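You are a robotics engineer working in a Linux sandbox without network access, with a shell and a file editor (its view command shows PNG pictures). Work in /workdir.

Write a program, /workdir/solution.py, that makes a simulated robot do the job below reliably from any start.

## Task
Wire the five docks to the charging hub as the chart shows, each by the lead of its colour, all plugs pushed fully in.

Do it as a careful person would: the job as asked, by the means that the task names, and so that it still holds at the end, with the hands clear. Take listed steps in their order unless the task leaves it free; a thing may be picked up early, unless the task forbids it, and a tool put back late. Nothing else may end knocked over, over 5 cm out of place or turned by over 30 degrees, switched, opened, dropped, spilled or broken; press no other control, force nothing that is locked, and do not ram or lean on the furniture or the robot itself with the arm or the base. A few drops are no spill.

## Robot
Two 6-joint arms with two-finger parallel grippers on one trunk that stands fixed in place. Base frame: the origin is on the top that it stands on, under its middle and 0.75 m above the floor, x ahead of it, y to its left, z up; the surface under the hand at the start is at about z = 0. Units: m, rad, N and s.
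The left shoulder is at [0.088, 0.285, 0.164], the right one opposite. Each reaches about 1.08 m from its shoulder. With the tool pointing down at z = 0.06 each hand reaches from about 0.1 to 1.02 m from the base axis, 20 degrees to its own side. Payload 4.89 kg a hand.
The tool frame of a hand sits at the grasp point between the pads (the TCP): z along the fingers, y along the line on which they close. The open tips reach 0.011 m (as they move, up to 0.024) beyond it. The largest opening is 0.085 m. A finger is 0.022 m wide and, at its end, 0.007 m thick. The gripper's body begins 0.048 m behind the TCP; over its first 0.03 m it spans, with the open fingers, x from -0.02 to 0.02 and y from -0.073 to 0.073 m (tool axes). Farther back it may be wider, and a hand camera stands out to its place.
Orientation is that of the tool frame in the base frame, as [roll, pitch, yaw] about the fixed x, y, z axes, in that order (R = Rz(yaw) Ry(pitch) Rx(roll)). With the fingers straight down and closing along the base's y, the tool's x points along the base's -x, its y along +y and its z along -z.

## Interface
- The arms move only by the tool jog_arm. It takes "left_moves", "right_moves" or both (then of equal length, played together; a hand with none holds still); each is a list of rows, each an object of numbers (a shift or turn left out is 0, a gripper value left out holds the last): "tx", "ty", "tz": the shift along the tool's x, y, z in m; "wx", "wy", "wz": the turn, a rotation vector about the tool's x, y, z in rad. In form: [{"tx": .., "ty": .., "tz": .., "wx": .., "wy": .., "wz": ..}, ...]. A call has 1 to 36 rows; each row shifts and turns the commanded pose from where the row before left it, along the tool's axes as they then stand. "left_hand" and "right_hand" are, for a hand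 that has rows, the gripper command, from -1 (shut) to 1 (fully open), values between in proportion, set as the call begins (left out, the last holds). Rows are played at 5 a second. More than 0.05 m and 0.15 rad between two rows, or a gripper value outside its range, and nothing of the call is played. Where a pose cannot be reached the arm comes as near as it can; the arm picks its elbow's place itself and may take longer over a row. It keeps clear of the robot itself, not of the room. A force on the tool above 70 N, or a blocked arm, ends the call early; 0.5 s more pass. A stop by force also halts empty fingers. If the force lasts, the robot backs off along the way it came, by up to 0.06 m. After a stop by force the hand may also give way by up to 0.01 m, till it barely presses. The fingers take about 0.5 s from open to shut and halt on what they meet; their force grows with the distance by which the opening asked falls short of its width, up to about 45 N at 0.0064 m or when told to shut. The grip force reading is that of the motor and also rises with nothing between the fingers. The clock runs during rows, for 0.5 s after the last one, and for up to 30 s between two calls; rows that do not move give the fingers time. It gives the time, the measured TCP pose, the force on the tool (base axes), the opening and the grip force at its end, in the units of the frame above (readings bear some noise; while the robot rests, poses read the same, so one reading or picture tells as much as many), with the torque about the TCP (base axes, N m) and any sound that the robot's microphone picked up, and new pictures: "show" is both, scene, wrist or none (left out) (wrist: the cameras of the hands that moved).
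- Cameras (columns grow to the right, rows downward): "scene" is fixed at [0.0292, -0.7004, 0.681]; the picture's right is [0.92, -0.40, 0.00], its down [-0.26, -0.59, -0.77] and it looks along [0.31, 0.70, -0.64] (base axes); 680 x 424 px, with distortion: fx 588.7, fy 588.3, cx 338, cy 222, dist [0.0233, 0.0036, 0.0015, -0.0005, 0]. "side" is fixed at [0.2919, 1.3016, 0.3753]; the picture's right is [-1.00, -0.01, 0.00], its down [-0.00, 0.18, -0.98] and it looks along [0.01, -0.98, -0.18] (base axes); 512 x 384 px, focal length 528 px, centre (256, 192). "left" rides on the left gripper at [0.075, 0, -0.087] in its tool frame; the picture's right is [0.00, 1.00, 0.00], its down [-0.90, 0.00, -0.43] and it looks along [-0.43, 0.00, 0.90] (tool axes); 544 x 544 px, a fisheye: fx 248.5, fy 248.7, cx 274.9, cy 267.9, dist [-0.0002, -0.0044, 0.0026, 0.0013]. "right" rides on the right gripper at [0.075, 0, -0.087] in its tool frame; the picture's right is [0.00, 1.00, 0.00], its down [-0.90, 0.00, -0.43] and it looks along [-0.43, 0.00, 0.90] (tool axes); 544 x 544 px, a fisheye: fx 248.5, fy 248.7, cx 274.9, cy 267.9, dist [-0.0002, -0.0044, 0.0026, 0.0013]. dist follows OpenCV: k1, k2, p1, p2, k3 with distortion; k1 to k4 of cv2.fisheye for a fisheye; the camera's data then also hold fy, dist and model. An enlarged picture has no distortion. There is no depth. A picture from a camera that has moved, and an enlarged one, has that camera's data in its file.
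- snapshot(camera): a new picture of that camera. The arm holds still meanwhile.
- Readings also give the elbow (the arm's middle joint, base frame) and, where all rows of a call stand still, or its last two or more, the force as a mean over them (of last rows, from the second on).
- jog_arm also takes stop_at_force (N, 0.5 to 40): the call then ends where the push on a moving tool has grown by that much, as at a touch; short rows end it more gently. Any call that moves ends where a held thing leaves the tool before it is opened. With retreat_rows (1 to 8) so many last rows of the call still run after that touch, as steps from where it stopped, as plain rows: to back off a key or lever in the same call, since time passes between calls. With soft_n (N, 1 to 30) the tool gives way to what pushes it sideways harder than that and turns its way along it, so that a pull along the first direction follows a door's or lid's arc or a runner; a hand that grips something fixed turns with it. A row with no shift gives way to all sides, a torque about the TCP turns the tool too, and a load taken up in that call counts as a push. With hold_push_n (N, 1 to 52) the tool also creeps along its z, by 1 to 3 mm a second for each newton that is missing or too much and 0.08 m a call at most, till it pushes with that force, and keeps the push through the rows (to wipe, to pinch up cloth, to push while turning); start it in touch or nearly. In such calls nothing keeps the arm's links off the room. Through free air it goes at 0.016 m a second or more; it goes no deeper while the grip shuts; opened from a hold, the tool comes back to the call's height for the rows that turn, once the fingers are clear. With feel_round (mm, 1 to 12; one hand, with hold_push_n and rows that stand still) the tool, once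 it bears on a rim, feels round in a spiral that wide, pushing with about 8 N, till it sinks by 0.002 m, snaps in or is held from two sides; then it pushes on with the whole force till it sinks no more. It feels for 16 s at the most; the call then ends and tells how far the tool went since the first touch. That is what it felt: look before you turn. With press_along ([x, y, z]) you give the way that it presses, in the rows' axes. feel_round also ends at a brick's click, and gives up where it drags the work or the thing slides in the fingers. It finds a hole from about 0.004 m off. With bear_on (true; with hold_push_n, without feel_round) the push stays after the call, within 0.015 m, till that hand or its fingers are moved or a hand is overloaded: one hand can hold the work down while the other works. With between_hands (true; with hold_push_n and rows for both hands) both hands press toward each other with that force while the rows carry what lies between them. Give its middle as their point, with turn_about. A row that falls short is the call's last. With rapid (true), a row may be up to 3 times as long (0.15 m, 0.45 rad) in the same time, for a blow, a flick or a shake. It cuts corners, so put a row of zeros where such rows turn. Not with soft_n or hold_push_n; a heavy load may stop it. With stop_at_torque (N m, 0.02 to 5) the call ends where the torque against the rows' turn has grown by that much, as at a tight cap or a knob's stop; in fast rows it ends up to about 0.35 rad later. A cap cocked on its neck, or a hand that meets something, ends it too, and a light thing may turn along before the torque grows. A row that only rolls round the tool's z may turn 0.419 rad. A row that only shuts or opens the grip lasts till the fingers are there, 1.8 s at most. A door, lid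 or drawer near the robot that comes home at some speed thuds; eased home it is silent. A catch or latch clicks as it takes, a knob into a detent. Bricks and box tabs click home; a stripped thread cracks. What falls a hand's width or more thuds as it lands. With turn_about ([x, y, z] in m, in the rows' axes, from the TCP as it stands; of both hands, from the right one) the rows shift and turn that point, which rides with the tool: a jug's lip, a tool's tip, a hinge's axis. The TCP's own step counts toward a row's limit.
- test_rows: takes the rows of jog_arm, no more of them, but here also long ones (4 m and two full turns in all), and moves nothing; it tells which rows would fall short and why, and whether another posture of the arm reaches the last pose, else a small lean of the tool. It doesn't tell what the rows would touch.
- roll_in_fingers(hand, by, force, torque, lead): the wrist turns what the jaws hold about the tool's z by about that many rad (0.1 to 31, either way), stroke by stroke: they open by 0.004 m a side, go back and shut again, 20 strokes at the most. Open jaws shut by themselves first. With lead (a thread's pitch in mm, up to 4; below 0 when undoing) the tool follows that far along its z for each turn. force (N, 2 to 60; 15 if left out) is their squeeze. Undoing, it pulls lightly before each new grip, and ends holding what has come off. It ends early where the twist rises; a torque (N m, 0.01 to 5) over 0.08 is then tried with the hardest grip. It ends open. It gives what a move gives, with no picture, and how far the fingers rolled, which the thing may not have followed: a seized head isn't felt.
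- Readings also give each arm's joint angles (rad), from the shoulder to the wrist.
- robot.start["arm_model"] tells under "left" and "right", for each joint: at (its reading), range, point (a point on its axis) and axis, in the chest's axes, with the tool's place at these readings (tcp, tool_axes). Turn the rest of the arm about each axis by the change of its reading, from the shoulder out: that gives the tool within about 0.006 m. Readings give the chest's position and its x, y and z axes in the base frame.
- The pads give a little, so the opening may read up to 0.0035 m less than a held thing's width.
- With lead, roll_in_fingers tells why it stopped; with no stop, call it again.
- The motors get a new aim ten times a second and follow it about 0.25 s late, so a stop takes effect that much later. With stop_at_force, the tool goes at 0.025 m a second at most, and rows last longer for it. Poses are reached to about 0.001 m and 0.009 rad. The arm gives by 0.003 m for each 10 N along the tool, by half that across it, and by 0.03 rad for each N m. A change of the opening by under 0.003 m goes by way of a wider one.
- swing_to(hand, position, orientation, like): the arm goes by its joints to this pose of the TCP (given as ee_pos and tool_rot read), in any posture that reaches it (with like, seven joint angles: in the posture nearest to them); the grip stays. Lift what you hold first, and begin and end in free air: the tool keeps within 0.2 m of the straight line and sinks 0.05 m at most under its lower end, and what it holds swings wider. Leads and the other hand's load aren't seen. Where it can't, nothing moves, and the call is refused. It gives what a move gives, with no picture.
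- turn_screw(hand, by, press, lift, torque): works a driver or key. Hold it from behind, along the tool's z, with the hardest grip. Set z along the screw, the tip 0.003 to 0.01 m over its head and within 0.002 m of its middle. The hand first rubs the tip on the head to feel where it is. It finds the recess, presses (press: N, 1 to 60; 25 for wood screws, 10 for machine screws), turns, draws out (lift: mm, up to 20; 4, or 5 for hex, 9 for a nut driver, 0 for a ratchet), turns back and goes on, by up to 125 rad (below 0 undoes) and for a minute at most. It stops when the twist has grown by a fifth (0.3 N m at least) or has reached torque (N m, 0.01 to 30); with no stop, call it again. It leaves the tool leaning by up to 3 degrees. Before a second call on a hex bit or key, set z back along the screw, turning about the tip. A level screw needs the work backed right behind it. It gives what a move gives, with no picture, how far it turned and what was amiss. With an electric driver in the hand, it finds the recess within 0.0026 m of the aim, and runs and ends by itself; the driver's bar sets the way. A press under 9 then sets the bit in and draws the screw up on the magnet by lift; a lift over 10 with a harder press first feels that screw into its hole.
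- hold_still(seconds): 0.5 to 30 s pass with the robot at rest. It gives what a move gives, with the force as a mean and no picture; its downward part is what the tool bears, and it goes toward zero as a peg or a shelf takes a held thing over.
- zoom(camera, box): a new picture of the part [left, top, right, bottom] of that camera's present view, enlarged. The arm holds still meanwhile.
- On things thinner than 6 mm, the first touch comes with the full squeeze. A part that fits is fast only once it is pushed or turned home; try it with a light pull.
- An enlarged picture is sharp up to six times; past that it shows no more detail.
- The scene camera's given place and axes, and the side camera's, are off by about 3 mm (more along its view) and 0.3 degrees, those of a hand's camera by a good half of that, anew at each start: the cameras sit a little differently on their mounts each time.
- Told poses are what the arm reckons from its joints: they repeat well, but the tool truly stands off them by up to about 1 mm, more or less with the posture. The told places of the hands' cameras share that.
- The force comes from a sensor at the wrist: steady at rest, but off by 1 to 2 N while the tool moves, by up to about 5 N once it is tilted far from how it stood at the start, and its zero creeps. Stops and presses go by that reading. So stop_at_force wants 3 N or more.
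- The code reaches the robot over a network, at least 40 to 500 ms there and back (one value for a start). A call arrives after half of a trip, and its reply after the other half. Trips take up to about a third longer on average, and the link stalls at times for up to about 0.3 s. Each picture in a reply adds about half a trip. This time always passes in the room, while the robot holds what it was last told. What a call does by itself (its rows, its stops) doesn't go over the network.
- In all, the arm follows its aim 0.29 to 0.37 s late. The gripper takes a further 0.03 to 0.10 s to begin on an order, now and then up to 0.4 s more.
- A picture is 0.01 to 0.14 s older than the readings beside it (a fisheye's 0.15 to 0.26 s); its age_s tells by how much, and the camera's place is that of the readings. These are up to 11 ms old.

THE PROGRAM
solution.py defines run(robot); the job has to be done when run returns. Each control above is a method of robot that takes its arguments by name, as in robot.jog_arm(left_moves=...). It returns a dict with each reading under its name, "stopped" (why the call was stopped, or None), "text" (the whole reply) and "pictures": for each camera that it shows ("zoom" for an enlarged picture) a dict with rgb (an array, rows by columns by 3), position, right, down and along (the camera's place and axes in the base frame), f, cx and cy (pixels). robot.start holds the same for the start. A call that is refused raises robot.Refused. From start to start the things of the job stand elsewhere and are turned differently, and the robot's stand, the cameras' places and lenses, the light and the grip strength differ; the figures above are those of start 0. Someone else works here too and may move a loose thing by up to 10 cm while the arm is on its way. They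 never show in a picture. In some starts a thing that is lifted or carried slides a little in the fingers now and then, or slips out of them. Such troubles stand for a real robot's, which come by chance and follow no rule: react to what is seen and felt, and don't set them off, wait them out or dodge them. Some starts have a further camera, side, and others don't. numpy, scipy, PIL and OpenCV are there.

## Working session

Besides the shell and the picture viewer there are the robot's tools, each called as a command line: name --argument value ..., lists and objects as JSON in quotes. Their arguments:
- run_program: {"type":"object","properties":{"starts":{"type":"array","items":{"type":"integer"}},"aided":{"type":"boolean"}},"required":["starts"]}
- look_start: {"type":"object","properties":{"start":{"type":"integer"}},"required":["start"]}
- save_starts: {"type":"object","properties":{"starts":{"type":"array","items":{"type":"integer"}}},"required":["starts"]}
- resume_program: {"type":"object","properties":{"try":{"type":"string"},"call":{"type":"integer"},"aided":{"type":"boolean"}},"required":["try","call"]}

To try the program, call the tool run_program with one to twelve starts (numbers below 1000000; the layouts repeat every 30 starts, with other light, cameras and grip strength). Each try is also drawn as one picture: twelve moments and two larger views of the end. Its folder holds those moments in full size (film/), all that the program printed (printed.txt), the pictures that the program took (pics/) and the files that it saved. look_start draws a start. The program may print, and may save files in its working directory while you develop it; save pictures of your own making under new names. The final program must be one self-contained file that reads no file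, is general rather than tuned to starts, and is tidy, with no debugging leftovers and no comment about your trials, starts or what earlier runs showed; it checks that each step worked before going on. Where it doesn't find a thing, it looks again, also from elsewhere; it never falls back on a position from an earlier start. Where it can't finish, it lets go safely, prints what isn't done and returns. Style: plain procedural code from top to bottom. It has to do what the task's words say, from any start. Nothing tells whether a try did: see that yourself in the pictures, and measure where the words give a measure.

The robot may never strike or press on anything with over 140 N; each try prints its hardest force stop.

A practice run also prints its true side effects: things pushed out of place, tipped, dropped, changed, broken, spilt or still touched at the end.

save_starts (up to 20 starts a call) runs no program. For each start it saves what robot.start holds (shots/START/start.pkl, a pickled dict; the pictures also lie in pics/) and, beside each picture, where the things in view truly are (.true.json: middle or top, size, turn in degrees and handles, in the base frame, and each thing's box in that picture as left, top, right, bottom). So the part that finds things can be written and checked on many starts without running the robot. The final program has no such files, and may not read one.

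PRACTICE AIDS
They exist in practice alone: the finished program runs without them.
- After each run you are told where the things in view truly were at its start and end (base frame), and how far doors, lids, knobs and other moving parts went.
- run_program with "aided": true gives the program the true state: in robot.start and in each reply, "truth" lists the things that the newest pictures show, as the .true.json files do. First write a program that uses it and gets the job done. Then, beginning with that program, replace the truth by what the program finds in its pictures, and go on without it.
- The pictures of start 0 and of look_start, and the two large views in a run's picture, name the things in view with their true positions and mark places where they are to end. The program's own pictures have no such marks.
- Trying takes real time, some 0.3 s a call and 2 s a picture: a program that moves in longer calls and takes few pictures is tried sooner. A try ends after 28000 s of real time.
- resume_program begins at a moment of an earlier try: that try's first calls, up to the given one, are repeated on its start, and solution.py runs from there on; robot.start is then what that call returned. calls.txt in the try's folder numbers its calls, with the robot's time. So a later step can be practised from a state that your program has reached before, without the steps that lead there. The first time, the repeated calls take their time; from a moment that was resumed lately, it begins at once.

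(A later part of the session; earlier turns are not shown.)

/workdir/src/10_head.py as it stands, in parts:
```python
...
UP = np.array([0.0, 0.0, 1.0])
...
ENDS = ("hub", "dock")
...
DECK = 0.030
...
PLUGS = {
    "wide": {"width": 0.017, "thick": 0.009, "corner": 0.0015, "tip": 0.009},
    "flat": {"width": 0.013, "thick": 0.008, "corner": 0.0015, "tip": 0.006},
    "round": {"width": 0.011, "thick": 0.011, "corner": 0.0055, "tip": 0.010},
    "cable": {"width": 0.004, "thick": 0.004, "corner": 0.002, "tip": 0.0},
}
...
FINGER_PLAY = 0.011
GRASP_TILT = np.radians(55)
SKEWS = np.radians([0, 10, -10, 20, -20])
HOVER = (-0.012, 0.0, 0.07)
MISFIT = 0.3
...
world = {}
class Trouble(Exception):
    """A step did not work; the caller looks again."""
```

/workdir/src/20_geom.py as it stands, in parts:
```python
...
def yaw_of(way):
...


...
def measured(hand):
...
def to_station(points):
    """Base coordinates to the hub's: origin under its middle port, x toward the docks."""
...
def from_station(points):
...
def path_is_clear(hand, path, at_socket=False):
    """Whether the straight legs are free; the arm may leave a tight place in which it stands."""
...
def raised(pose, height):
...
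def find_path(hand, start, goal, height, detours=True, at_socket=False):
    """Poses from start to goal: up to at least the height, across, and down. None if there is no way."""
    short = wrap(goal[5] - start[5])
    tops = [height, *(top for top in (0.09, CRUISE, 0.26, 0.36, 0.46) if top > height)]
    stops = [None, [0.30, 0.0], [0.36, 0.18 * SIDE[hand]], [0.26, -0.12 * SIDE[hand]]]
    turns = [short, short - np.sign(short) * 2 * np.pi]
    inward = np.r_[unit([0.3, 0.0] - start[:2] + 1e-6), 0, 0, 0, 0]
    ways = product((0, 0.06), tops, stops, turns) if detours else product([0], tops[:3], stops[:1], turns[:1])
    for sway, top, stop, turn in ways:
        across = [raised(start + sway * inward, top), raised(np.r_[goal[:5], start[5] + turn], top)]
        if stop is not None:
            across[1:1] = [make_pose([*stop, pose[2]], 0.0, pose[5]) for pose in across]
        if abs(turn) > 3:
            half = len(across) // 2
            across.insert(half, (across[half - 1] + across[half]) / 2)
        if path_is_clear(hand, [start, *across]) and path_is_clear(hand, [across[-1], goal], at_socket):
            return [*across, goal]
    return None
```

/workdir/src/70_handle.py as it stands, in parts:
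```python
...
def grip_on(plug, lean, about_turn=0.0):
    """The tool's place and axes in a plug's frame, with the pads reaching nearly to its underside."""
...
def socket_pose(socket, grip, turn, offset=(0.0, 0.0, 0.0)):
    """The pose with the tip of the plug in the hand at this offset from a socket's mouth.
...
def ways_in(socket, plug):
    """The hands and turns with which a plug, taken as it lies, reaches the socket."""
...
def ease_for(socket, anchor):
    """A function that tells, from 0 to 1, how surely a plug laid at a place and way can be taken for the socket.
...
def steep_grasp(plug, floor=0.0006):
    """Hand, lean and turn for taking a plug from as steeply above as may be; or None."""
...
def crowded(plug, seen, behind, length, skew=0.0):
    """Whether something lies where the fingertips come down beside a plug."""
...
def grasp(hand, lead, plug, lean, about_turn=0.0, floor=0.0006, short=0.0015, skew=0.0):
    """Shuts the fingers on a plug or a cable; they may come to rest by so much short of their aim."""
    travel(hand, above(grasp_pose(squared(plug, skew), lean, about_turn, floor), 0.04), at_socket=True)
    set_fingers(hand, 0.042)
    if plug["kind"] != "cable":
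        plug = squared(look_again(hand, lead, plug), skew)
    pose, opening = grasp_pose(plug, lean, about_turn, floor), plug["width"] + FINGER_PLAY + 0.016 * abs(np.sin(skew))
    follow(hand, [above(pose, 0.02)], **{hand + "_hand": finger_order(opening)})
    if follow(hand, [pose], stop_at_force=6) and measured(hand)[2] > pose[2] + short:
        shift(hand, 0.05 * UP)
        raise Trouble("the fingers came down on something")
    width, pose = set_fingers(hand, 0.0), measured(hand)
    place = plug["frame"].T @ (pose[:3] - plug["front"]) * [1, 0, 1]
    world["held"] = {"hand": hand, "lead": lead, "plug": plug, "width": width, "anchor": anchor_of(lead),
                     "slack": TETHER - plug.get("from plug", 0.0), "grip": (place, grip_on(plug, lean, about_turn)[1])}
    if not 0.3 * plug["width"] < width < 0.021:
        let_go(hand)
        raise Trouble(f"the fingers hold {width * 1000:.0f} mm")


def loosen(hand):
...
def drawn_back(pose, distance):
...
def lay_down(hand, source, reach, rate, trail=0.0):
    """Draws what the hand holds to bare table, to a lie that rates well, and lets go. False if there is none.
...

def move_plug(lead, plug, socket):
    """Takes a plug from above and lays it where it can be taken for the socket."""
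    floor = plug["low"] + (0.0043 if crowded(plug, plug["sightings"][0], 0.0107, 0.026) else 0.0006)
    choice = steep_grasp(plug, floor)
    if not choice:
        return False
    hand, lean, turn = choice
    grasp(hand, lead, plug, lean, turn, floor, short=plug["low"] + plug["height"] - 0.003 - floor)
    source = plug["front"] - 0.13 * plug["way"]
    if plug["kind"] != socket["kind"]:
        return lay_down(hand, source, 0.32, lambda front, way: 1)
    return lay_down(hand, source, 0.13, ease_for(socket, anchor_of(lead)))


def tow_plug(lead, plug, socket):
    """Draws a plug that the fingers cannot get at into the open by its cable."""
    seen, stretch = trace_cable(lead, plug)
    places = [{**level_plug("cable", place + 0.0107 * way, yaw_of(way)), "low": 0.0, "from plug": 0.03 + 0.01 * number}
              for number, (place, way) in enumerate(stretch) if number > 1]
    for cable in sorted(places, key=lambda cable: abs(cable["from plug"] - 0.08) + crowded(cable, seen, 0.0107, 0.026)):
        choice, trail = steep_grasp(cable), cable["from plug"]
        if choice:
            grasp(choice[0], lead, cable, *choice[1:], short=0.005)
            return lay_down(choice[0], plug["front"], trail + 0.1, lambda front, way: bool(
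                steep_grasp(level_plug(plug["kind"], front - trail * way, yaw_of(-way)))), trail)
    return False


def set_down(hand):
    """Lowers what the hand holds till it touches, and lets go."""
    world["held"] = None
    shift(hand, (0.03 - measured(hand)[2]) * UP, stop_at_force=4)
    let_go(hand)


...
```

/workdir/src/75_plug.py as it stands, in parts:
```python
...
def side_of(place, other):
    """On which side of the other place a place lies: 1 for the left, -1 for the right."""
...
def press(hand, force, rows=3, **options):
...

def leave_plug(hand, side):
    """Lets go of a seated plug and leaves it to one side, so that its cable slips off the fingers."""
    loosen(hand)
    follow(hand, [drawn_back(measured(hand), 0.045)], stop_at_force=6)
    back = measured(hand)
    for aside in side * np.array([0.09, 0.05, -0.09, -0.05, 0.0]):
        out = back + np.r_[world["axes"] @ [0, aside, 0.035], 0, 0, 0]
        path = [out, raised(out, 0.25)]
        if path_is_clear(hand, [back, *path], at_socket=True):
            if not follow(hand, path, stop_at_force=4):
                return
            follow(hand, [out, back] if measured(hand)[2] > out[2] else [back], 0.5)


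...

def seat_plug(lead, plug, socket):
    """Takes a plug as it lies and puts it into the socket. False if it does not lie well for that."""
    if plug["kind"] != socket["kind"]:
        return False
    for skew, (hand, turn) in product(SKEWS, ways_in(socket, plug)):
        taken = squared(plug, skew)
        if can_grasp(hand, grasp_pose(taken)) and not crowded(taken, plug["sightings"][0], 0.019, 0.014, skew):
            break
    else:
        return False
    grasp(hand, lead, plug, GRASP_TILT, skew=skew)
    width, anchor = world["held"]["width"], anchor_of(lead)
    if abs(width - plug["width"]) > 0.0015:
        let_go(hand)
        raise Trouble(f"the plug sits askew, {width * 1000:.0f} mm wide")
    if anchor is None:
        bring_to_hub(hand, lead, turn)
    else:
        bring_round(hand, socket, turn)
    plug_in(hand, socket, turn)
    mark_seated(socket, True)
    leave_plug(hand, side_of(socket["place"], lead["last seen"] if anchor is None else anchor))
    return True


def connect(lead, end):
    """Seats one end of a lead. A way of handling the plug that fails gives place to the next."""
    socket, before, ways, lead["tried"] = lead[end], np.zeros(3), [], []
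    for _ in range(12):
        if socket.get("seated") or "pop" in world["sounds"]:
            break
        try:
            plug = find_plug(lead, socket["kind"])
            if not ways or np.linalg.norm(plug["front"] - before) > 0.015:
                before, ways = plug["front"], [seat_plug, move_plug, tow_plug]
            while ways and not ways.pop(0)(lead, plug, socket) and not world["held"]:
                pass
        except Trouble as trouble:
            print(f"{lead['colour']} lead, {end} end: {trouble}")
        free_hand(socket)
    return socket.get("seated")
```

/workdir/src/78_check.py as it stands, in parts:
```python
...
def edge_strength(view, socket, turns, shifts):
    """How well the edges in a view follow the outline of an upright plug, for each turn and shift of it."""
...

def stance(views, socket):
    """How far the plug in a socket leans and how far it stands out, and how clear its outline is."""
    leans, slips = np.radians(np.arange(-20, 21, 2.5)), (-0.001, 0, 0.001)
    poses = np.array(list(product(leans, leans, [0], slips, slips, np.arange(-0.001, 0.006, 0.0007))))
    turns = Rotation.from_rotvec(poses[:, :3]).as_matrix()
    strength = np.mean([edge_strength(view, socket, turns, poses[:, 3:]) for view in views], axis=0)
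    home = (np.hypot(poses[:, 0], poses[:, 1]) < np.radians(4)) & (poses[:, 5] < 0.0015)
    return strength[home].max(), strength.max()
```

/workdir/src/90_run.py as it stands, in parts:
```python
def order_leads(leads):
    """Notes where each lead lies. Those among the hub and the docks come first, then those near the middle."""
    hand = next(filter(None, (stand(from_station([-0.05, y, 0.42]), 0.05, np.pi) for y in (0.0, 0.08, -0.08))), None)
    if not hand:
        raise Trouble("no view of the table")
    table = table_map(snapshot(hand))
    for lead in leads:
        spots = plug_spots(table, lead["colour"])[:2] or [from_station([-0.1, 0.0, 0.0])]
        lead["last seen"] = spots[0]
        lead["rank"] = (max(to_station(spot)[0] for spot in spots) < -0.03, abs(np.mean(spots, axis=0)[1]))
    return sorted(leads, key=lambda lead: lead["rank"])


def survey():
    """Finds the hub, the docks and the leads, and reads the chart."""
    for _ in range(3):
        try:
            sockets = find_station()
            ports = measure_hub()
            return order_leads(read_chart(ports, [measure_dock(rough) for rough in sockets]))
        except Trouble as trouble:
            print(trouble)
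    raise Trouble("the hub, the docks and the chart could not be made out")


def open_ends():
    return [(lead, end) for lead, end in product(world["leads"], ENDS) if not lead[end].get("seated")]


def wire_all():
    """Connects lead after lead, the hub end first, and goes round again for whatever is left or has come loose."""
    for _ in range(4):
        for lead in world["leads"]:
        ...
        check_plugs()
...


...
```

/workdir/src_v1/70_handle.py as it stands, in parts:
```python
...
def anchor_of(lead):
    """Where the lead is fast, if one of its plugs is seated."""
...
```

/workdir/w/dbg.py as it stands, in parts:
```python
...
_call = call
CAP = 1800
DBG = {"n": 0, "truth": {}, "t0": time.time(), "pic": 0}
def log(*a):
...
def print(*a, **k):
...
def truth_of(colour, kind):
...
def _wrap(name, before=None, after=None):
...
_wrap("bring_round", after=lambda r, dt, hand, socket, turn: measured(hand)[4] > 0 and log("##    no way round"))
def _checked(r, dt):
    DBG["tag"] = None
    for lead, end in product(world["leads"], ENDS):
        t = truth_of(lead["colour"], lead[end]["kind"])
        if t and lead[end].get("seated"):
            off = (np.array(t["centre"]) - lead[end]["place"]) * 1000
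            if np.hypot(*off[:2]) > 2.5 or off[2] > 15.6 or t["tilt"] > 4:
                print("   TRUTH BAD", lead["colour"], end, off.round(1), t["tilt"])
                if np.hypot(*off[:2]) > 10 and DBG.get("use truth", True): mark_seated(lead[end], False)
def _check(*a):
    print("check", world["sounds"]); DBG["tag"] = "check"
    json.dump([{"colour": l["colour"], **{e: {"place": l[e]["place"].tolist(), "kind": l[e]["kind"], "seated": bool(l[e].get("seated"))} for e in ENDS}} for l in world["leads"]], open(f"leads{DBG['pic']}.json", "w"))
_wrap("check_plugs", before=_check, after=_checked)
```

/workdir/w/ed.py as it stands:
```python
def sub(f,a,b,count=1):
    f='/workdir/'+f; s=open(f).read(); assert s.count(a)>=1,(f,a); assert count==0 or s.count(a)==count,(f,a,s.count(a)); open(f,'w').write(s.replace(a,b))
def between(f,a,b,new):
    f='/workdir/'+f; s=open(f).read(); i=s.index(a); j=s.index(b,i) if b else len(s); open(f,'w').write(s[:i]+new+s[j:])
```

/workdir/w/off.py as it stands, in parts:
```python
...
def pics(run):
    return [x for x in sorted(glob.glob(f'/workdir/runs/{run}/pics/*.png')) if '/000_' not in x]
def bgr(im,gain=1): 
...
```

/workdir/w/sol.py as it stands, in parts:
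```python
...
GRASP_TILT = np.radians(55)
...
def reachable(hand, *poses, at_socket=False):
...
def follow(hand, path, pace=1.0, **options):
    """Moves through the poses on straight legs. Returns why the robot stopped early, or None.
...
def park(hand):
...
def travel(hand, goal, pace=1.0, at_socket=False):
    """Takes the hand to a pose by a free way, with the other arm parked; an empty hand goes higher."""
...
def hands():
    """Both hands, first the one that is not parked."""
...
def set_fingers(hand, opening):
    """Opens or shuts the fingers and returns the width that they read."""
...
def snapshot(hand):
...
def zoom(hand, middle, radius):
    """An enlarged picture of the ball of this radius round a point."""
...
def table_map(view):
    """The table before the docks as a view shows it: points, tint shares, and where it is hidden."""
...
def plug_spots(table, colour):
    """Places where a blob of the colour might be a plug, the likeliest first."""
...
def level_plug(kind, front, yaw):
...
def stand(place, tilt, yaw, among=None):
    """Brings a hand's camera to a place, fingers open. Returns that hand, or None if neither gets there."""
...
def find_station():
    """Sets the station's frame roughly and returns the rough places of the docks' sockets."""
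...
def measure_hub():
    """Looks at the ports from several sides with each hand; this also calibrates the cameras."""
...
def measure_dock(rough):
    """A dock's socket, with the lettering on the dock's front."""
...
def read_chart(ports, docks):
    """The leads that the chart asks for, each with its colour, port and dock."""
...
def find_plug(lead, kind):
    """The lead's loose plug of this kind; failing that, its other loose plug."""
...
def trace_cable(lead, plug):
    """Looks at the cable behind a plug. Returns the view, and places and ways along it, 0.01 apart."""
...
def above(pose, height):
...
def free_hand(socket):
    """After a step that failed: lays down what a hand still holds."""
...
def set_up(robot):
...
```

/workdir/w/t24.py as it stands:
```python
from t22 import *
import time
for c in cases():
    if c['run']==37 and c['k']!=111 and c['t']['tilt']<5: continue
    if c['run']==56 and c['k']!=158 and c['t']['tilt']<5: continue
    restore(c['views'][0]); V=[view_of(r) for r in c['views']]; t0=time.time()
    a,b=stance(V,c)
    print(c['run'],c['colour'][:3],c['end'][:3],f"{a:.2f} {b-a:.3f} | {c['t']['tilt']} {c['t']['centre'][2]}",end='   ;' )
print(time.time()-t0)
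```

View /workdir/w/m.png

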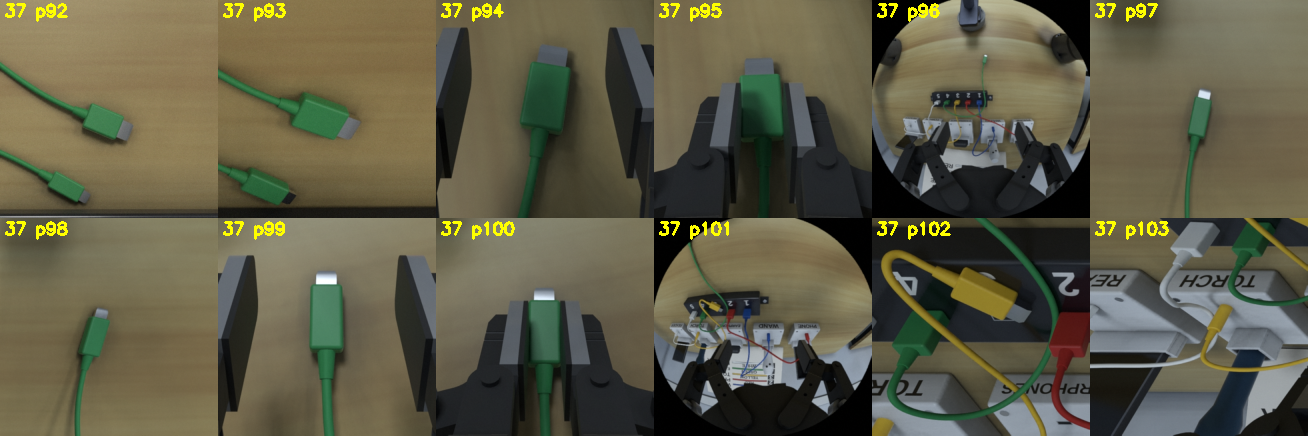

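```bash
cd /workdir && ls runs/017_start37/pics | grep png | tail -3; python3 - <<'EOF'
import sys; sys.path.insert(0,'/workdir/w')
from ed import *
sub('w/off.py',"sorted(glob.glob(f'/workdir/runs/{run}/pics/*.png'))","sorted(glob.glob(f'/workdir/runs/{run}/pics/*.png'),key=lambda f:int(os.path.basename(f).split('_')[0]))")
EOF
cd w; python3 t24.py | tr ';' '\n' | grep "^37" | paste - - - - ; cd ..; python3 - <<'EOF'
import sys; sys.path.insert(0,'/workdir/w')
from ed import *
between('src/78_check.py','def stance(',None,'''def stands_home(views, socket, faint):
    """Whether the views show a plug upright and fully in its socket. White on white leaves a faint outline."""
    leans, slips = np.radians(np.arange(-20, 21, 2.5)), (-0.001, 0, 0.001)
    poses = np.array(list(product(leans, leans, [0], slips, slips, np.arange(-0.001, 0.006, 0.0007))))
    turns = Rotation.from_rotvec(poses[:, :3]).as_matrix()
    strength = np.mean([edge_strength(view, socket, turns, poses[:, 3:]) for view in views], axis=0)
    home = strength[(np.hypot(poses[:, 0], poses[:, 1]) < np.radians(4)) & (poses[:, 5] < 0.0015)].max()
    return home > (0.42 if faint else 0.62) and home > strength.max() - 0.03


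def stand_before(side):
    """Brings a hand's camera to where it sees the hub and the docks from the front, on one side."""
    for ahead, aside, height in ((-0.15, 0.12, 0.23), (-0.13, 0.16, 0.25), (-0.12, 0.1, 0.28), (-0.1, 0.05, 0.32)):
        hand = stand(from_station([ahead, side * aside, height]), -0.55, world["yaw"] + np.pi)
        if hand:
            return hand
    raise Trouble("no view of the seated plugs")


def push_home(lead, end):
    """Takes hold of a plug in its socket, sets it upright and presses it in. False if the fingers find none."""
    socket = lead[end]
    plug = level_plug(socket["kind"], np.zeros(3), 0.0)
    able = ways_in(socket, plug)
    if not able:
        raise Trouble("the socket is out of reach")
    hand = able[0][0]
    pose = socket_pose(socket, grip_on(plug, STEEP_TILT), 0.0, [0, 0, 0.002 - PLUGS[socket["kind"]]["tip"]])
    travel(hand, drawn_back(pose, 0.05), at_socket=True)
    set_fingers(hand, plug["width"] + 0.02)
    follow(hand, [pose], stop_at_force=6)
    found = abs(set_fingers(hand, 0.0) - plug["width"]) < 0.005
    if found:
        press(hand, 16, rows=15, soft_n=2)
    leave_plug(hand, lead, end, lead["dock" if end == "hub" else "hub"]["place"])
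    return found


def check_plugs():
    """Looks at the seated plugs from two sides, and pushes home those that stand askew, till all are well."""
    doubts = [(lead, end) for lead, end in product(world["leads"], ENDS) if lead[end].get("seated")]
    for _ in range(3):
        views = []
        for side in (1, -1):
            hand = stand_before(side)
            views.append([zoom(hand, lead[end]["place"] + 0.012 * UP, 0.035) for lead, end in seated_ends()])
        world["sounds"].clear()
        doubts = [(lead, end) for (lead, end), pair in zip(seated_ends(), zip(*views))
                  if not stands_home(pair, lead[end], lead["colour"] == "white" and end == "dock")]
        doubts = [(lead, end) for lead, end in doubts if lead[end].get("pushes", 0) < 2]
        if not doubts:
            return
        for lead, end in doubts:
            print(f"the {lead['colour']} plug does not stand well in the {end}")
            lead[end]["pushes"] = lead[end].get("pushes", 0) + 1
            mark_seated(lead[end], push_home(lead, end))


''')
sub('src/78_check.py','''    doubts = [(lead, end) for lead, end in product(world["leads"], ENDS) if lead[end].get("seated")]
''','')
between('src/75_plug.py','def leave_plug(','def seat_plug(','''def leave_plug(hand, lead, end, other_end):
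    """Lets go of a seated plug and leaves it on the side away from the lead's other end.

    That way the cable slips off the fingers. Where the wrist cannot follow, the hand swings about it.
    """
    loosen(hand)
    follow(hand, [drawn_back(measured(hand), 0.07 if end == "hub" else 0.045)], stop_at_force=6)
    back, side = measured(hand), side_of(lead[end]["place"], other_end)
    for aside, swing in side * np.array([(0.09, 0), (0.09, 0.25), (0.09, 0.5), (0.06, 0.6), (0, 0), (-0.07, 0)]):
        out = back + np.r_[world["axes"] @ [0, aside, 0.035], -swing, 0, 0]
        path = [out, raised(out, 0.25)]
        if path_is_clear(hand, [back, *path], at_socket=True):
            if not follow(hand, path, stop_at_force=4):
                return
            follow(hand, [out, back] if measured(hand)[2] > out[2] else [back], 0.5)


def seated_ends(seated=True):
    return [(lead, end) for lead, end in product(world["leads"], ENDS) if lead[end].get("seated", False) == seated]


def mark_seated(socket, seated):
    socket["seated"] = seated
    world["wiring"] = [to_station(lead[end]["place"]) + [[-0.006, -0.01, -DECK], [0.006, 0.01, 0.045]]
                       for lead, end in seated_ends()]


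''')
sub('src/75_plug.py','''def seat_plug(lead, plug, socket):
    """Takes a plug as it lies and puts it into the socket. False if it does not lie well for that."""
''','''def seat_plug(lead, end, plug):
    """Takes a plug as it lies and puts it into its socket. False if it does not lie well for that."""
    socket = lead[end]
''')
sub('src/75_plug.py','''leave_plug(hand, side_of(socket["place"], lead["last seen"] if anchor is None else anchor))''','''leave_plug(hand, lead, end, lead["last seen"] if anchor is None else anchor)''')
sub('src/75_plug.py','ways.pop(0)(lead, plug, socket)','ways.pop(0)(lead, end, plug)')
sub('src/70_handle.py','def move_plug(lead, plug, socket):','def move_plug(lead, end, plug):')
sub('src/70_handle.py','''    if plug["kind"] != socket["kind"]:
        return lay_down(hand, source, 0.32, lambda front, way: 1)
    return lay_down(hand, source, 0.13, ease_for(socket, anchor_of(lead)))''','''    if plug["kind"] != lead[end]["kind"]:
        return lay_down(hand, source, 0.32, lambda front, way: 1)
    return lay_down(hand, source, 0.13, ease_for(lead[end], anchor_of(lead)))''')
between('src/70_handle.py','def tow_plug(','def set_down(','''def tow_plug(lead, end, plug):
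    """Draws a plug that the fingers cannot get at into the open by its cable."""
    seen, stretch = trace_cable(lead, plug)
    choices = []
    for number, (place, way) in enumerate(stretch[2:]):
        cable = {**level_plug("cable", place + 0.0107 * way, yaw_of(way)), "low": 0.0, "from plug": 0.05 + 0.01 * number}
        choice, tried = steep_grasp(cable), sum(np.linalg.norm(spot - place) < 0.015 for spot in lead["tried"])
        if choice:
            cost = abs(cable["from plug"] - 0.09) + 0.2 * abs(choice[1]) + 0.1 * tried + crowded(cable, seen, 0.0107, 0.026)
            choices.append((cost, place, cable, choice))
    if not choices:
        return False
    _, place, cable, (hand, lean, turn) = min(choices, key=lambda choice: choice[0])
    lead["tried"].append(place)
    grasp(hand, lead, cable, lean, turn, short=0.005)
    trail = cable["from plug"]
    return lay_down(hand, plug["front"], trail + 0.1, lambda front, way: bool(
        steep_grasp(level_plug(lead[end]["kind"], front - trail * way, yaw_of(-way)))), trail)


''')
sub('src/70_handle.py','if not 0.3 * plug["width"] < width < 0.021:','if not (0.0004 if plug["kind"] == "cable" else 0.005) < width < 0.021:')
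sub('src/20_geom.py','''    ways = product((0, 0.06), tops, stops, turns) if detours else product([0], tops[:3], stops[:1], turns[:1])
    for sway, top, stop, turn in ways:''','''    if not detours:
        tops, stops, turns = tops[:3], stops[:1], turns[:1]
    for sway, top, stop, turn in product((0, 0.06), tops, stops, turns):''')
sub('src/10_head.py','''GRASP_TILT = np.radians(55)
''','''GRASP_TILT = np.radians(55)
STEEP_TILT = np.radians(63)
''')
between('src/90_run.py','def order_leads(','def survey(','''def order_leads(leads):
    """Notes where each lead lies. The docks are served from the middle outward, away from the finished leads."""
    hand = next(filter(None, (stand(from_station([-0.05, y, 0.42]), 0.05, np.pi) for y in (0.0, 0.08, -0.08))), None)
    if not hand:
        raise Trouble("no view of the table")
    table = table_map(snapshot(hand))
    for lead in leads:
        spots = plug_spots(table, lead["colour"])[:2] or [from_station([-0.1, 0.0, 0.0])]
        lead["last seen"] = spots[0]
        lead["rank"] = round(abs(to_station(lead["dock"]["place"])[1]) / 0.135), -max(spot[0] for spot in spots)
    return sorted(leads, key=lambda lead: lead["rank"])


''')
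between('src/90_run.py','def open_ends(','def wire_all(','')
sub('src/90_run.py','open_ends()','seated_ends(False)',2)
between('w/dbg.py','def _checked(r, dt):',None,'''def _checked(r, dt):
    DBG["tag"] = None
    for lead, end in seated_ends():
        t = truth_of(lead["colour"], lead[end]["kind"])
        if t:
            off = (np.array(t["centre"]) - lead[end]["place"]) * 1000
            if np.hypot(*off[:2]) > 2.5 or off[2] > 15.6 or t["tilt"] > 4:
                print("   TRUTH BAD", lead["colour"], end, off.round(1), t["tilt"])
def _check(*a):
    print("check", world["sounds"]); DBG["tag"] = "check"; DBG.pop("plug", None)
    json.dump([{"colour": l["colour"], **{e: {"place": l[e]["place"].tolist(), "kind": l[e]["kind"], "seated": bool(l[e].get("seated"))} for e in ENDS}} for l in world["leads"]], open(f"leads{DBG['pic']}.json", "w"))
_wrap("check_plugs", before=_check, after=_checked)
DBG["es"] = []
_wrap("edge_strength", after=lambda r, dt, view, socket, turns, shifts: DBG["es"].append((r, (np.arccos(np.clip(turns[:, 2, 2], -1, 1)) < np.radians(4)) & (shifts[:, 2] < 0.0015))))
def _home(r, dt, views, socket, faint):
    s = (DBG["es"][0][0] + DBG["es"][1][0]) / 2; h = s[DBG["es"][0][1]].max(); DBG["es"].clear()
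    if h < 0.75 or s.max() - h > 0.01: log("##    stands", r, socket["kind"], to_station(socket["place"])[:2].round(2), round(float(h), 2), round(float(s.max() - h), 3))
_wrap("stands_home", after=_home)
_wrap("push_home", after=lambda r, dt, lead, end: print("   pushed", r, world["sounds"]))
''')
sub('w/dbg.py','CAP = 1800','CAP = 1500')
EOF
./build.sh w/dbg.py; sed -n '/^def wire_all/,$p' src/90_run.py
```

```text
995_zoom.png
997_zoom.png
999_zoom.png
37 yel doc 0.81 0.000 | 1 0.044   	37 blu hub 0.85 0.000 | 0 0.044   	37 blu doc 0.82 0.000 | 1 0.043   	37 whi hub 0.84 0.000 | 1 0.044   
37 whi doc 0.56 0.001 | 3 0.045   	37 red hub 0.86 0.000 | 2 0.045   	37 red doc 0.83 0.005 | 1 0.045   	37 gre hub 0.80 0.000 | 0 0.044   
37 whi hub 0.42 0.044 | 46 0.018   	37 whi doc 0.47 0.068 | 10 0.046   	37 yel hub 0.46 0.121 | 90 0.035   	
1793 solution.py
def wire_all():
    """Connects lead after lead, the hub end first, and goes round again for whatever is left or has come loose."""
    for _ in range(4):
        for lead in world["leads"]:
            if connect(lead, "hub"):
                connect(lead, "dock")
            if "pop" in world["sounds"]:
                check_plugs()
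        check_plugs()
        if not seated_ends(False):
            return


def clear_hands():
    for hand in hands():
        if world["held"] and world["held"]["hand"] == hand:
            set_down(hand)
        try:
            park(hand)
        except Trouble as trouble:
            print(trouble)


def run(robot):
    set_up(robot)
    try:
        world["leads"] = survey()
        wire_all()
    except (Trouble, robot.Refused) as trouble:
        print(f"not finished: {trouble}")
    clear_hands()
    for lead, end in seated_ends(False):
        print(f"not done: the {lead['colour']} lead is not plugged into the {end}")
```

```bash
cd /workdir && grep -l "slipped" runs/*/log.txt; grep -h "slipped\|no longer where" runs/0{09,10,11,12,17}_*/log.txt | cut -c1-100 | head -20; grep -ho "'[a-z ]*held[^']*'\|'heard[^']*'" runs/0{11,12,17}_*/log.txt | sort | uniq -c; python3 - <<'EOF'
import sys; sys.path.insert(0,'/workdir/w')
from ed import *
between('src/78_check.py','def push_home(',None,'''def push_home(lead, end):
    """Takes hold of a plug in its socket, sets it upright and presses it in. False if the fingers find none."""
    socket = lead[end]
    plug = level_plug(socket["kind"], np.zeros(3), 0.0)
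    for lean, hand in product((STEEP_TILT, GRASP_TILT), hands()):
        pose = socket_pose(socket, grip_on(plug, lean), 0.0, [0, 0, 0.002 - PLUGS[socket["kind"]]["tip"]])
        if reachable(hand, pose, above(drawn_back(pose, 0.05), 0.03), at_socket=True):
            break
    else:
        raise Trouble("the socket is out of reach")
    travel(hand, drawn_back(pose, 0.05), at_socket=True)
    set_fingers(hand, plug["width"] + 0.02)
    follow(hand, [pose], stop_at_force=6)
    found = abs(set_fingers(hand, 0.0) - plug["width"]) < 0.005
    if found:
        press(hand, 16, rows=15, soft_n=2)
    leave_plug(hand, lead, end, lead["dock" if end == "hub" else "hub"]["place"])
    return found


def doubtful_ends():
    """Looks at the seated plugs from two sides and returns those that stand askew or are gone."""
    views = []
    for side in (1, -1):
        hand = stand_before(side)
        views.append([zoom(hand, lead[end]["place"] + 0.012 * UP, 0.035) for lead, end in seated_ends()])
    return [(lead, end) for (lead, end), pair in zip(seated_ends(), zip(*views))
            if not stands_home(pair, lead[end], lead["colour"] == "white" and end == "dock")]


def check_plugs():
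    """Pushes home the plugs that do not stand well, and notes which are gone. Returns those still in doubt."""
    doubts = doubtful_ends()
    for _ in range(2):
        if not doubts:
            break
        for lead, end in doubts:
            print(f"the {lead['colour']} plug does not stand well in the {end}")
            try:
                mark_seated(lead[end], push_home(lead, end))
            except Trouble as trouble:
                print(trouble)
        doubts = doubtful_ends()
    world["sounds"].clear()
    return doubts


''')
between('src/75_plug.py','def connect(',None,'')
between('src/90_run.py','def wire_all(',None,'''def connect(lead):
    """Seats both ends of a lead, first the hub's. A way of handling a plug that fails gives place to the next."""
    before, ways, lead["tried"] = np.zeros(3), [], []
    for _ in range(14):
        end = next((end for end in ENDS if not lead[end].get("seated")), None)
        if not end:
            return
        try:
            plug = find_plug(lead, lead[end]["kind"])
            if not ways or np.linalg.norm(plug["front"] - before) > 0.015:
                before, ways = plug["front"], [seat_plug, move_plug, tow_plug]
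            while ways and not ways.pop(0)(lead, end, plug) and not world["held"]:
                pass
        except Trouble as trouble:
            print(f"{lead['colour']} lead, {end} end: {trouble}")
        free_hand(lead[end])
        if "pop" in world["sounds"]:
            check_plugs()


def clear_hands():
    if world["held"]:
        set_down(world["held"]["hand"])
    for hand in hands():
        try:
            park(hand)
        except Trouble as trouble:
            print(trouble)


def run(robot):
    set_up(robot)
    doubts = []
    for _ in range(4):
        try:
            world["leads"] = world["leads"] or survey()
            for lead in world["leads"]:
                connect(lead)
            doubts = check_plugs()
            if not seated_ends(False):
                break
        except (Trouble, robot.Refused) as trouble:
            print(trouble)
            clear_hands()
    clear_hands()
    if not world["leads"]:
        print("not done: no lead is plugged in")
    for lead, end in seated_ends(False) + doubts:
        print(f"not done: the {lead['colour']} lead is not fully plugged into the {end}")
''')
between('src/90_run.py','def survey(','def connect(','''def survey():
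    """Finds the hub, the docks and the leads, and reads the chart."""
    sockets = find_station()
    ports = measure_hub()
    return order_leads(read_chart(ports, [measure_dock(rough) for rough in sockets]))


''')
EOF
./build.sh w/dbg.py
```

```text
runs/012_start34/log.txt
## blue lead, hub end: the plug is no longer where it was
## 191 yellow lead, dock end: the lead slipped in the fingers
## 729 red lead, dock end: the lead slipped in the fingers
## 488 red lead, hub end: the plug is no longer where it was
## 1449 yellow lead, hub end: the plug is no longer where it was
## 1639 yellow lead, hub end: the plug is no longer where it was
## 1688 yellow lead, hub end: the plug is no longer where it was
## 1718 yellow lead, hub end: the plug is no longer where it was
      3 'heard: pop'
      1 'heard: pop, thud'
    118 'heard: snap'
      4 'heard: thud'
1795 solution.py
```

run_program --starts '[75,86,67,80]' --aided true

```text
start 75: the program ran to its end; ended at 1043 s after 408 calls; force stops 0; side effects: none; picture: runs/018_start75/film.png
truly, at the start (base frame, m): red charging lead middle [0.068, 0.217, 0.002]; red wide plug middle [0.02, 0.124, 0.005], turned 165.0 degrees; red small plug middle [0.062, 0.113, 0.004], turned 165.0 degrees; blue charging lead middle [0.138, 0.182, 0.002]; blue wide plug middle [0.126, 0.078, 0.005], turned -174.0 degrees; blue small plug middle [0.17, 0.082, 0.006], turned -174.0 degrees; green charging lead middle [0.226, -0.229, 0.002]; green wide plug middle [0.178, -0.136, 0.005], turned 15.0 degrees; green small plug middle [0.221, -0.126, 0.004], turned 15.0 degrees; yellow charging lead middle [0.283, 0.289, 0.002]; yellow wide plug middle [0.249, 0.19, 0.005], turned 173.0 degrees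; yellow small plug middle [0.293, 0.184, 0.006], turned 173.0 degrees; white charging lead middle [0.151, -0.225, 0.002]; white wide plug middle [0.091, -0.139, 0.005], turned 23.0 degrees; white small plug middle [0.132, -0.123, 0.004], turned 23.0 degrees; charging chart middle [0.613, -0.027, 0.133], turned -95.0 degrees
truly, at the end (base frame, m): red charging lead middle [0.337, 0.153, 0.106]; red wide plug middle [0.274, 0.04, 0.044], turned 90.0 degrees; red small plug middle [0.385, 0.27, 0.045], turned -93.0 degrees; blue charging lead middle [0.374, 0.095, 0.067]; blue wide plug middle [0.274, 0.08, 0.044], turned 90.0 degrees; blue small plug middle [0.386, 0.135, 0.043], turned 132.0 degrees; green charging lead middle [0.334, -0.016, 0.058]; green wide plug middle [0.274, -0.04, 0.044], turned 90.0 degrees; green small plug middle [0.386, 0.0, 0.045], turned 90.0 degrees; yellow charging lead middle [0.381, -0.039, 0.082]; yellow wide plug middle [0.275, 0.0, 0.044], turned 91.0 degrees; yellow small plug middle [0.386, -0.135, 0.043], turned 79.0 degrees; white charging lead middle [0.351, -0.172, 0.119]; white wide plug middle [0.274, -0.08, 0.044], turned 91.0 degrees; white small plug middle [0.386, -0.27, 0.045], turned -90.0 degrees

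start 86: the program ran to its end; ended at 1115 s after 507 calls; force stops 0; side effects: none; picture: runs/018_start86/film.png
truly, at the start (base frame, m): red charging lead middle [0.066, 0.117, 0.002]; red wide plug middle [0.095, 0.016, 0.005], turned -152.0 degrees; red small plug middle [0.133, 0.038, 0.004], turned -152.0 degrees; blue charging lead middle [0.242, 0.107, 0.002]; blue wide plug middle [0.193, 0.014, 0.005], turned 165.0 degrees; blue small plug middle [0.236, 0.002, 0.006], turned 164.0 degrees; green charging lead middle [0.159, -0.265, 0.002]; green wide plug middle [0.102, -0.176, 0.005], turned 20.0 degrees; green small plug middle [0.144, -0.162, 0.004], turned 20.0 degrees; yellow charging lead middle [0.367, 0.217, 0.002]; yellow wide plug middle [0.323, 0.122, 0.005], turned 167.0 degrees; yellow small plug middle [0.365, 0.112, 0.006], turned 167.0 degrees; white charging lead middle [0.28, -0.395, 0.002]; white wide plug middle [0.311, -0.294, 0.005], turned -29.0 degrees; white small plug middle [0.349, -0.317, 0.004], turned -29.0 degrees; docked phone middle [0.498, 0.17, 0.105], turned -90.0 degrees
truly, at the end (base frame, m): red charging lead middle [0.379, 0.053, 0.108]; red wide plug middle [0.324, -0.06, 0.044], turned 91.0 degrees; red small plug middle [0.436, 0.169, 0.045], turned -92.0 degrees; blue charging lead middle [0.424, -0.004, 0.065]; blue wide plug middle [0.324, -0.02, 0.044], turned 90.0 degrees; blue small plug middle [0.436, 0.035, 0.043], turned 116.0 degrees; green charging lead middle [0.38, -0.124, 0.06]; green wide plug middle [0.324, -0.14, 0.044], turned 90.0 degrees; green small plug middle [0.436, -0.1, 0.045], turned 87.0 degrees; yellow charging lead middle [0.424, -0.137,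 0.065]; yellow wide plug middle [0.324, -0.1, 0.044], turned 91.0 degrees; yellow small plug middle [0.436, -0.235, 0.043], turned 105.0 degrees; white charging lead middle [0.413, -0.263, 0.066]; white wide plug middle [0.324, -0.18, 0.044], turned 90.0 degrees; white small plug middle [0.435, -0.37, 0.046], turned 92.0 degrees

start 67: the program ran to its end; ended at 997 s after 363 calls; force stops 0; side effects: none; picture: runs/018_start67/film.png
truly, at the start (base frame, m): red charging lead middle [0.053, 0.166, 0.002]; red wide plug middle [0.091, 0.068, 0.005], turned -147.0 degrees; red small plug middle [0.127, 0.093, 0.004], turned -147.0 degrees; blue charging lead middle [0.138, 0.115, 0.003]; blue wide plug middle [0.17, 0.017, 0.005], turned -151.0 degrees; blue small plug middle [0.208, 0.038, 0.006], turned -151.0 degrees; green charging lead middle [0.222, -0.286, 0.002]; green wide plug middle [0.2, -0.183, 0.005], turned 0.0 degrees; green small plug middle [0.244, -0.184, 0.004], turned 0.0 degrees; yellow charging lead middle [0.334, 0.273, 0.002]; yellow wide plug middle [0.318, 0.169, 0.005], turned -177.0 degrees; yellow small plug middle [0.362, 0.172, 0.006], turned -177.0 degrees; white charging lead middle [0.283, -0.375, 0.002]; white wide plug middle [0.261, -0.273, 0.005], turned 0.0 degrees; white small plug middle [0.305, -0.274, 0.004], turned 0.0 degrees; docked phone middle [0.498, 0.22, 0.105], turned -90.0 degrees
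truly, at the end (base frame, m): red charging lead middle [0.388, 0.103, 0.109]; red wide plug middle [0.324, -0.01, 0.044], turned 91.0 degrees; red small plug middle [0.436, 0.22, 0.045], turned -89.0 degrees; blue charging lead middle [0.42, 0.05, 0.065]; blue wide plug middle [0.324, 0.03, 0.044], turned 89.0 degrees; blue small plug middle [0.436, 0.085, 0.043], turned -165.0 degrees; green charging lead middle [0.357, -0.082, 0.05]; green wide plug middle [0.323, -0.09, 0.044], turned 90.0 degrees; green small plug middle [0.436, -0.05, 0.045], turned -92.0 degrees; yellow charging lead middle [0.423, -0.086, 0.062]; yellow wide plug middle [0.323, -0.05, 0.044], turned 90.0 degrees; yellow small plug middle [0.436, -0.185, 0.043], turned 117.0 degrees; white charging lead middle [0.414, -0.212, 0.071]; white wide plug middle [0.324, -0.13, 0.044], turned 90.0 degrees; white small plug middle [0.437, -0.32, 0.045], turned 91.0 degrees

start 80: the program ran to its end; ended at 886 s after 363 calls; force stops 0; side effects: none; picture: runs/018_start80/film.png
truly, at the start (base frame, m): red charging lead middle [0.063, 0.135, 0.002]; red wide plug middle [0.096, 0.036, 0.005], turned -150.0 degrees; red small plug middle [0.134, 0.059, 0.004], turned -150.0 degrees; blue charging lead middle [0.223, 0.158, 0.002]; blue wide plug middle [0.201, 0.055, 0.005], turned 180.0 degrees; blue small plug middle [0.245, 0.055, 0.006], turned 180.0 degrees; green charging lead middle [0.075, -0.224, 0.002]; green wide plug middle [0.098, -0.122, 0.005], turned -25.0 degrees; green small plug middle [0.138, -0.142, 0.004], turned -25.0 degrees; yellow charging lead middle [0.412, 0.246, 0.002]; yellow wide plug middle [0.375, 0.148, 0.005], turned 171.0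 degrees; yellow small plug middle [0.419, 0.141, 0.006], turned 171.0 degrees; white charging lead middle [0.377, -0.327, 0.002]; white wide plug middle [0.312, -0.244, 0.005], turned 26.0 degrees; white small plug middle [0.353, -0.226, 0.004], turned 26.0 degrees; docked reader middle [0.548, -0.32, 0.093], turned -90.0 degrees
truly, at the end (base frame, m): red charging lead middle [0.45, 0.095, 0.107]; red wide plug middle [0.374, -0.01, 0.044], turned 90.0 degrees; red small plug middle [0.485, 0.22, 0.045], turned -89.0 degrees; blue charging lead middle [0.46, 0.026, 0.064]; blue wide plug middle [0.374, 0.03, 0.044], turned 90.0 degrees; blue small plug middle [0.486, 0.085, 0.043], turned 117.0 degrees; green charging lead middle [0.466, -0.098, 0.046]; green wide plug middle [0.374, -0.09, 0.044], turned 90.0 degrees; green small plug middle [0.486, -0.05, 0.045], turned -91.0 degrees; yellow charging lead middle [0.476, -0.095, 0.089]; yellow wide plug middle [0.374, -0.05, 0.044], turned 91.0 degrees; yellow small plug middle [0.485, -0.185, 0.044], turned 102.0 degrees; white charging lead middle [0.449, -0.221, 0.118]; white wide plug middle [0.374, -0.13, 0.044], turned 90.0 degrees; white small plug middle [0.486, -0.32, 0.045], turned -90.0 degrees
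```

```bash
cd /workdir && cat > w/lg.sh <<'EOF'
#!/bin/bash
# usage: lg.sh run_start [full]
for r in "$@"; do echo "=== $r"; grep '^##' /workdir/runs/$r/log.txt | sed 's/ \+/ /g; s/^## //; s/true slope.*err/e/; s/{.feel_round.: /r/; s/{.rows.: 15, .soft_n.: 2}/soft/; s/ low 0 views 2//' | grep -v "inhand\|_plug True\|other end\|seat_plug False" | cut -c1-130; done
EOF
chmod +x w/lg.sh; for r in runs/018_*; do w/lg.sh $(basename $r) | grep -v "r4} .*snap\| mis 0.0[0-5] e \|^skew"; done; python3 w/t23.py 018
```

```text
=== 018_start67
95 [('green', -0.04, -0.0), ('yellow', 0.0, -0.135), ('blue', 0.08, 0.135), ('white', -0.08, -0.27), ('red', 0.04, 0.27)]
laid True left [ 0.16 -0.03] [ -0. 1. -74.] 2.6 s
laid True left [0.12 0.08] [ -0. -1. -176.] 1.7 s
968 check {'snap'}
stands True wide [-0. -0.04] 0.8 0.013
stands True flat [ 0.11 -0.27] 0.6 0.006
=== 018_start75
90 [('green', -0.04, 0.0), ('yellow', 0.0, -0.135), ('blue', 0.08, 0.135), ('white', -0.08, -0.27), ('red', 0.04, 0.27)]
224 press flat left 0 r5} [-0.6 0. -6.5] {'snap'}
laid True right [ 0.27 -0.23] [ 0. -0. -109.] 0.7 s
laid True right [0.15 0.01] [ -0. -0. 139.] 0.8 s
laid True right [ 0.13 -0.01] [ 46. -1. 152.] 1.0 s
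laid True left [0.2 0.03] [ -0. 1. 126.] 2.5 s
1016 check {'snap'}
stands True flat [ 0.11 -0.27] 0.61 0.0
=== 018_start80
81 [('green', -0.04, 0.0), ('yellow', 0.0, -0.135), ('blue', 0.08, 0.135), ('white', -0.08, -0.27), ('red', 0.04, 0.27)]
621 LEAVE STOP out of reach [ 0.451 -0.321 0.077 -0.006 -0.655 -3.142] [1.1, -0.6, -2.4]
622 LEAVE STOP out of reach [ 0.45 -0.327 0.08 0.006 -0.655 3.14 ] [0.2, -0.2, -1.8]
move_plug False 0.0 s to 643.0
laid True left [0.19 0.19] [ 0. -0. 62.] 1.5 s
laid True left [ 0.19 -0.01] [ 0. -1. -147.] 1.7 s
865 check {'snap'}
stands True flat [ 0.11 -0.27] 0.58 0.004
=== 018_start86
78 [('green', -0.04, -0.0), ('yellow', 0.0, -0.135), ('blue', 0.08, 0.135), ('white', -0.08, -0.27), ('red', 0.04, 0.27)]
353 LEAVE STOP out of reach [ 0.396 -0.234 0.08 -0.001 -0.693 3.126] [-0.3, -1.3, 0.3]
laid True right [ 0.15 -0.03] [ -0. 1. -75.] 2.6 s
move_plug False 0.0 s to 678.7
laid True left [0.17 0.17] [ 0. 0. 68.] 1.4 s
828 press flat right 0 r4} [ 7.3 0.9 -10.1] set()
831 press flat right 0 soft [ 7.1 0.9 -10.5] set()
840 red lead, dock end: the plug did not go in
laid True right [ 0.17 -0.05] [ -0. 55. 175.] 1.5 s
laid True right [0.16 0.05] [-45. 2. -25.] 1.6 s
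laid True right [0.19 0.1 ] [ 46. -2. 131.] 1.7 s
laid True right [ 0.19 -0.14] [ -46. -1. -135.] 1.7 s
974 red lead, dock end: the fingers came down on something
laid True right [ 0.13 -0.08] [ -0. -11. -154.] 1.8 s
laid True right [ 0.21 -0.12] [ 0. -14. -113.] 1.8 s
1096 check {'snap'}
stands True flat [ 0.11 -0.27] 0.53 0.017
1104 TRUTH BAD white dock [-0.1 -0.6 16. ] 3
018_start67 green wide [75]3°/44 [188]5°/44 [250]3°/44; white small [273]3°/45
018_start75 yellow wide [129]1°/44 [268]3°/44
018_start80 yellow small [149]4°/44
018_start86 white small [275]3°/46
```

```bash
cd /workdir && f() { sed 's/ \+/ /g; s/the force on the tool changed by.*//' | cut -c1-${1:-250}; }; grep -B3 -A4 "LEAVE STOP" runs/018_start80/log.txt | f 420; echo; grep -B2 -A3 "LEAVE STOP" runs/018_start86/log.txt | f 420; echo; grep -B7 -A3 "press flat left" runs/018_start86/log.txt | tail -12 | f 330; echo; grep -B16 -A8 "828 press" runs/018_start86/log.txt | f 330
```

```text
## 618 press flat right 0 {'feel_round': 4} [-1. 0.2 -7.2] {'snap'}
 [246] t=619.0 right n=2 [ 0.4652 -0.3208 0.0588] [ -0.3 -37.5 -180. ] F=[0.6, -0.5, -0.8] w=0.024 {'right_hand': -0.43999999999999995} 
 [247] t=620.8 right n=3 [ 0.4513 -0.3207 0.0772] [ -0.3 -37.5 -180. ] F=[1.1, -0.6, -2.4] w=0.024 {'stop_at_force': 6} ["right hand out of reach, approached as far as the arm can: row 1 (row 1: the arm would meet the robot's body; short by 0.021 m and 0.0 rad)"]
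## 621 LEAVE STOP out of reach [ 0.451 -0.321 0.077 -0.006 -0.655 -3.142] [1.1, -0.6, -2.4]
 [248] t=621.9 right n=8 [ 0.4505 -0.3274 0.0798] [ 0.3 -37.5 179.9] F=[0.2, -0.2, -1.8] w=0.024 {'stop_at_force': 4} ["right hand out of reach, approached as far as the arm can: row 1 (row 1: the arm would meet the robot's body; short by 0.025 m and 0.07 rad)"]
## 622 LEAVE STOP out of reach [ 0.45 -0.327 0.08 0.006 -0.655 3.14 ] [0.2, -0.2, -1.8]
 [249] t=623.3 right n=3 [ 0.4513 -0.3201 0.0777] [ -0.3 -37.6 -180. ] F=[0.4, -1.2, -1.2] w=0.024 
 [250] t=633.9 right n=9 [ 0.451 -0.4105 0.2498] [ 28.7 -37.4 -179.9] F=[1.2, -1.5, -0.8] w=0.024 {'stop_at_force': 4} 
## seat_plug True 0.3 s to 633.9
 [251] t=637.3 right n=13 [0.2863 0.0397 0.2878] [ 0. 5.6 179.8] F=[-0.6, 0.4, 0.8] w=0.024 

 [146] t=351.0 right n=2 [ 0.4164 -0.2344 0.0556] [ -0. -39.7 179.1] F=[-1.2, -0.6, 1.1] w=0.0216 {'right_hand': -0.48705882352941177} 
 [147] t=353.0 right n=3 [ 0.3959 -0.2345 0.0805] [ -0. -39.7 179.1] F=[-0.3, -1.3, 0.3] w=0.0216 {'stop_at_force': 6} ["right hand out of reach, approached as far as the arm can: row 1 (row 1: the arm would meet the robot's body; short by 0.013 m and 0.0 rad)"]
## 353 LEAVE STOP out of reach [ 0.396 -0.234 0.08 -0.001 -0.693 3.126] [-0.3, -1.3, 0.3]
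 [148] t=363.3 right n=9 [ 0.3956 -0.3243 0.25 ] [ 28.4 -39.6 179.1] F=[-1.9, 0.3, -1.5] w=0.0216 {'stop_at_force': 4} 
## seat_plug True 0.3 s to 363.3
 [149] t=366.0 right n=10 [0.3021 0.0004 0.284 ] [ 0.3 5.8 179.7] F=[0.0, -0.1, -0.5] w=0.0216 

--
 [263] t=631.2 left n=8 [ 0.2222 -0.077 0.1401] [ 0. 51.1 159.2] F=[2.7, -1.7, -4.3] w=0.0132 
 [264] t=638.1 left n=31 [ 0.4031 -0.37 0.1359] [ 0.1 -35.2 -179.8] F=[-0.6, 2.1, 1.3] w=0.0129 
 [265] t=641.4 left n=5 [ 0.403 -0.3694 0.0819] [ -0.3 -34.9 179.4] F=[-0.8, 2.5, 1.5] w=0.0129 {'stop_at_force': 8} 
 [266] t=643.7 left n=12 [ 0.4028 -0.3691 0.0667] [ 0. -35.1 -179.9] F=[-0.9, 1.7, 2.3] w=0.0129 {'stop_at_force': 3} ["stopped in row 8 (left hand): 
 [267] t=645.4 left n=5 [ 0.4143 -0.3694 0.0692] [ -0. -35. -179.9] F=[-0.9, 2.4, 0.9] w=0.0129 
 [268] t=646.8 left n=5 [ 0.4146 -0.3694 0.0663] [ -0. -35. -179.9] F=[-0.9, 2.3, 1.5] w=0.0129 {'stop_at_force': 3} ["stopped in row 4 (left hand): 
 [269] t=656.1 left n=3 [ 0.41 -0.3712 0.0552] [ -0.4 -37. -179.4] F=[-0.3, 2.5, 2.3] w=0.0132 {'hold_push_n': 16, 'feel_round': 4} ['the left tool went since the first touch: [-0.0044, -0.0015, -0.0098]', 'heard: snap', 'stopped in row 3 (left hand): it sank and bears again, or is held from two sides; the commanded pose is now 
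## 656 press flat left 0 {'feel_round': 4} [ -4.8 -1.8 -10.8] {'snap'}
 [270] t=657.4 left n=2 [ 0.41 -0.3712 0.0551] [ -0.4 -37. -179.4] F=[-0.3, 2.5, 1.3] w=0.024 {'left_hand': -0.4305882352941177} 
 [271] t=660.2 left n=3 [ 0.3831 -0.3719 0.0908] [ -0.4 -37. -179.4] F=[-0.5, 2.5, 0.6] w=0.024 {'stop_at_force': 6} 
 [272] t=670.2 left n=9 [ 0.3827 -0.4625 0.2502] [ 28. -36.9 -179.4] F=[-0.4, 1.2, 1.2] w=0.024 {'stop_at_force': 4} 
```

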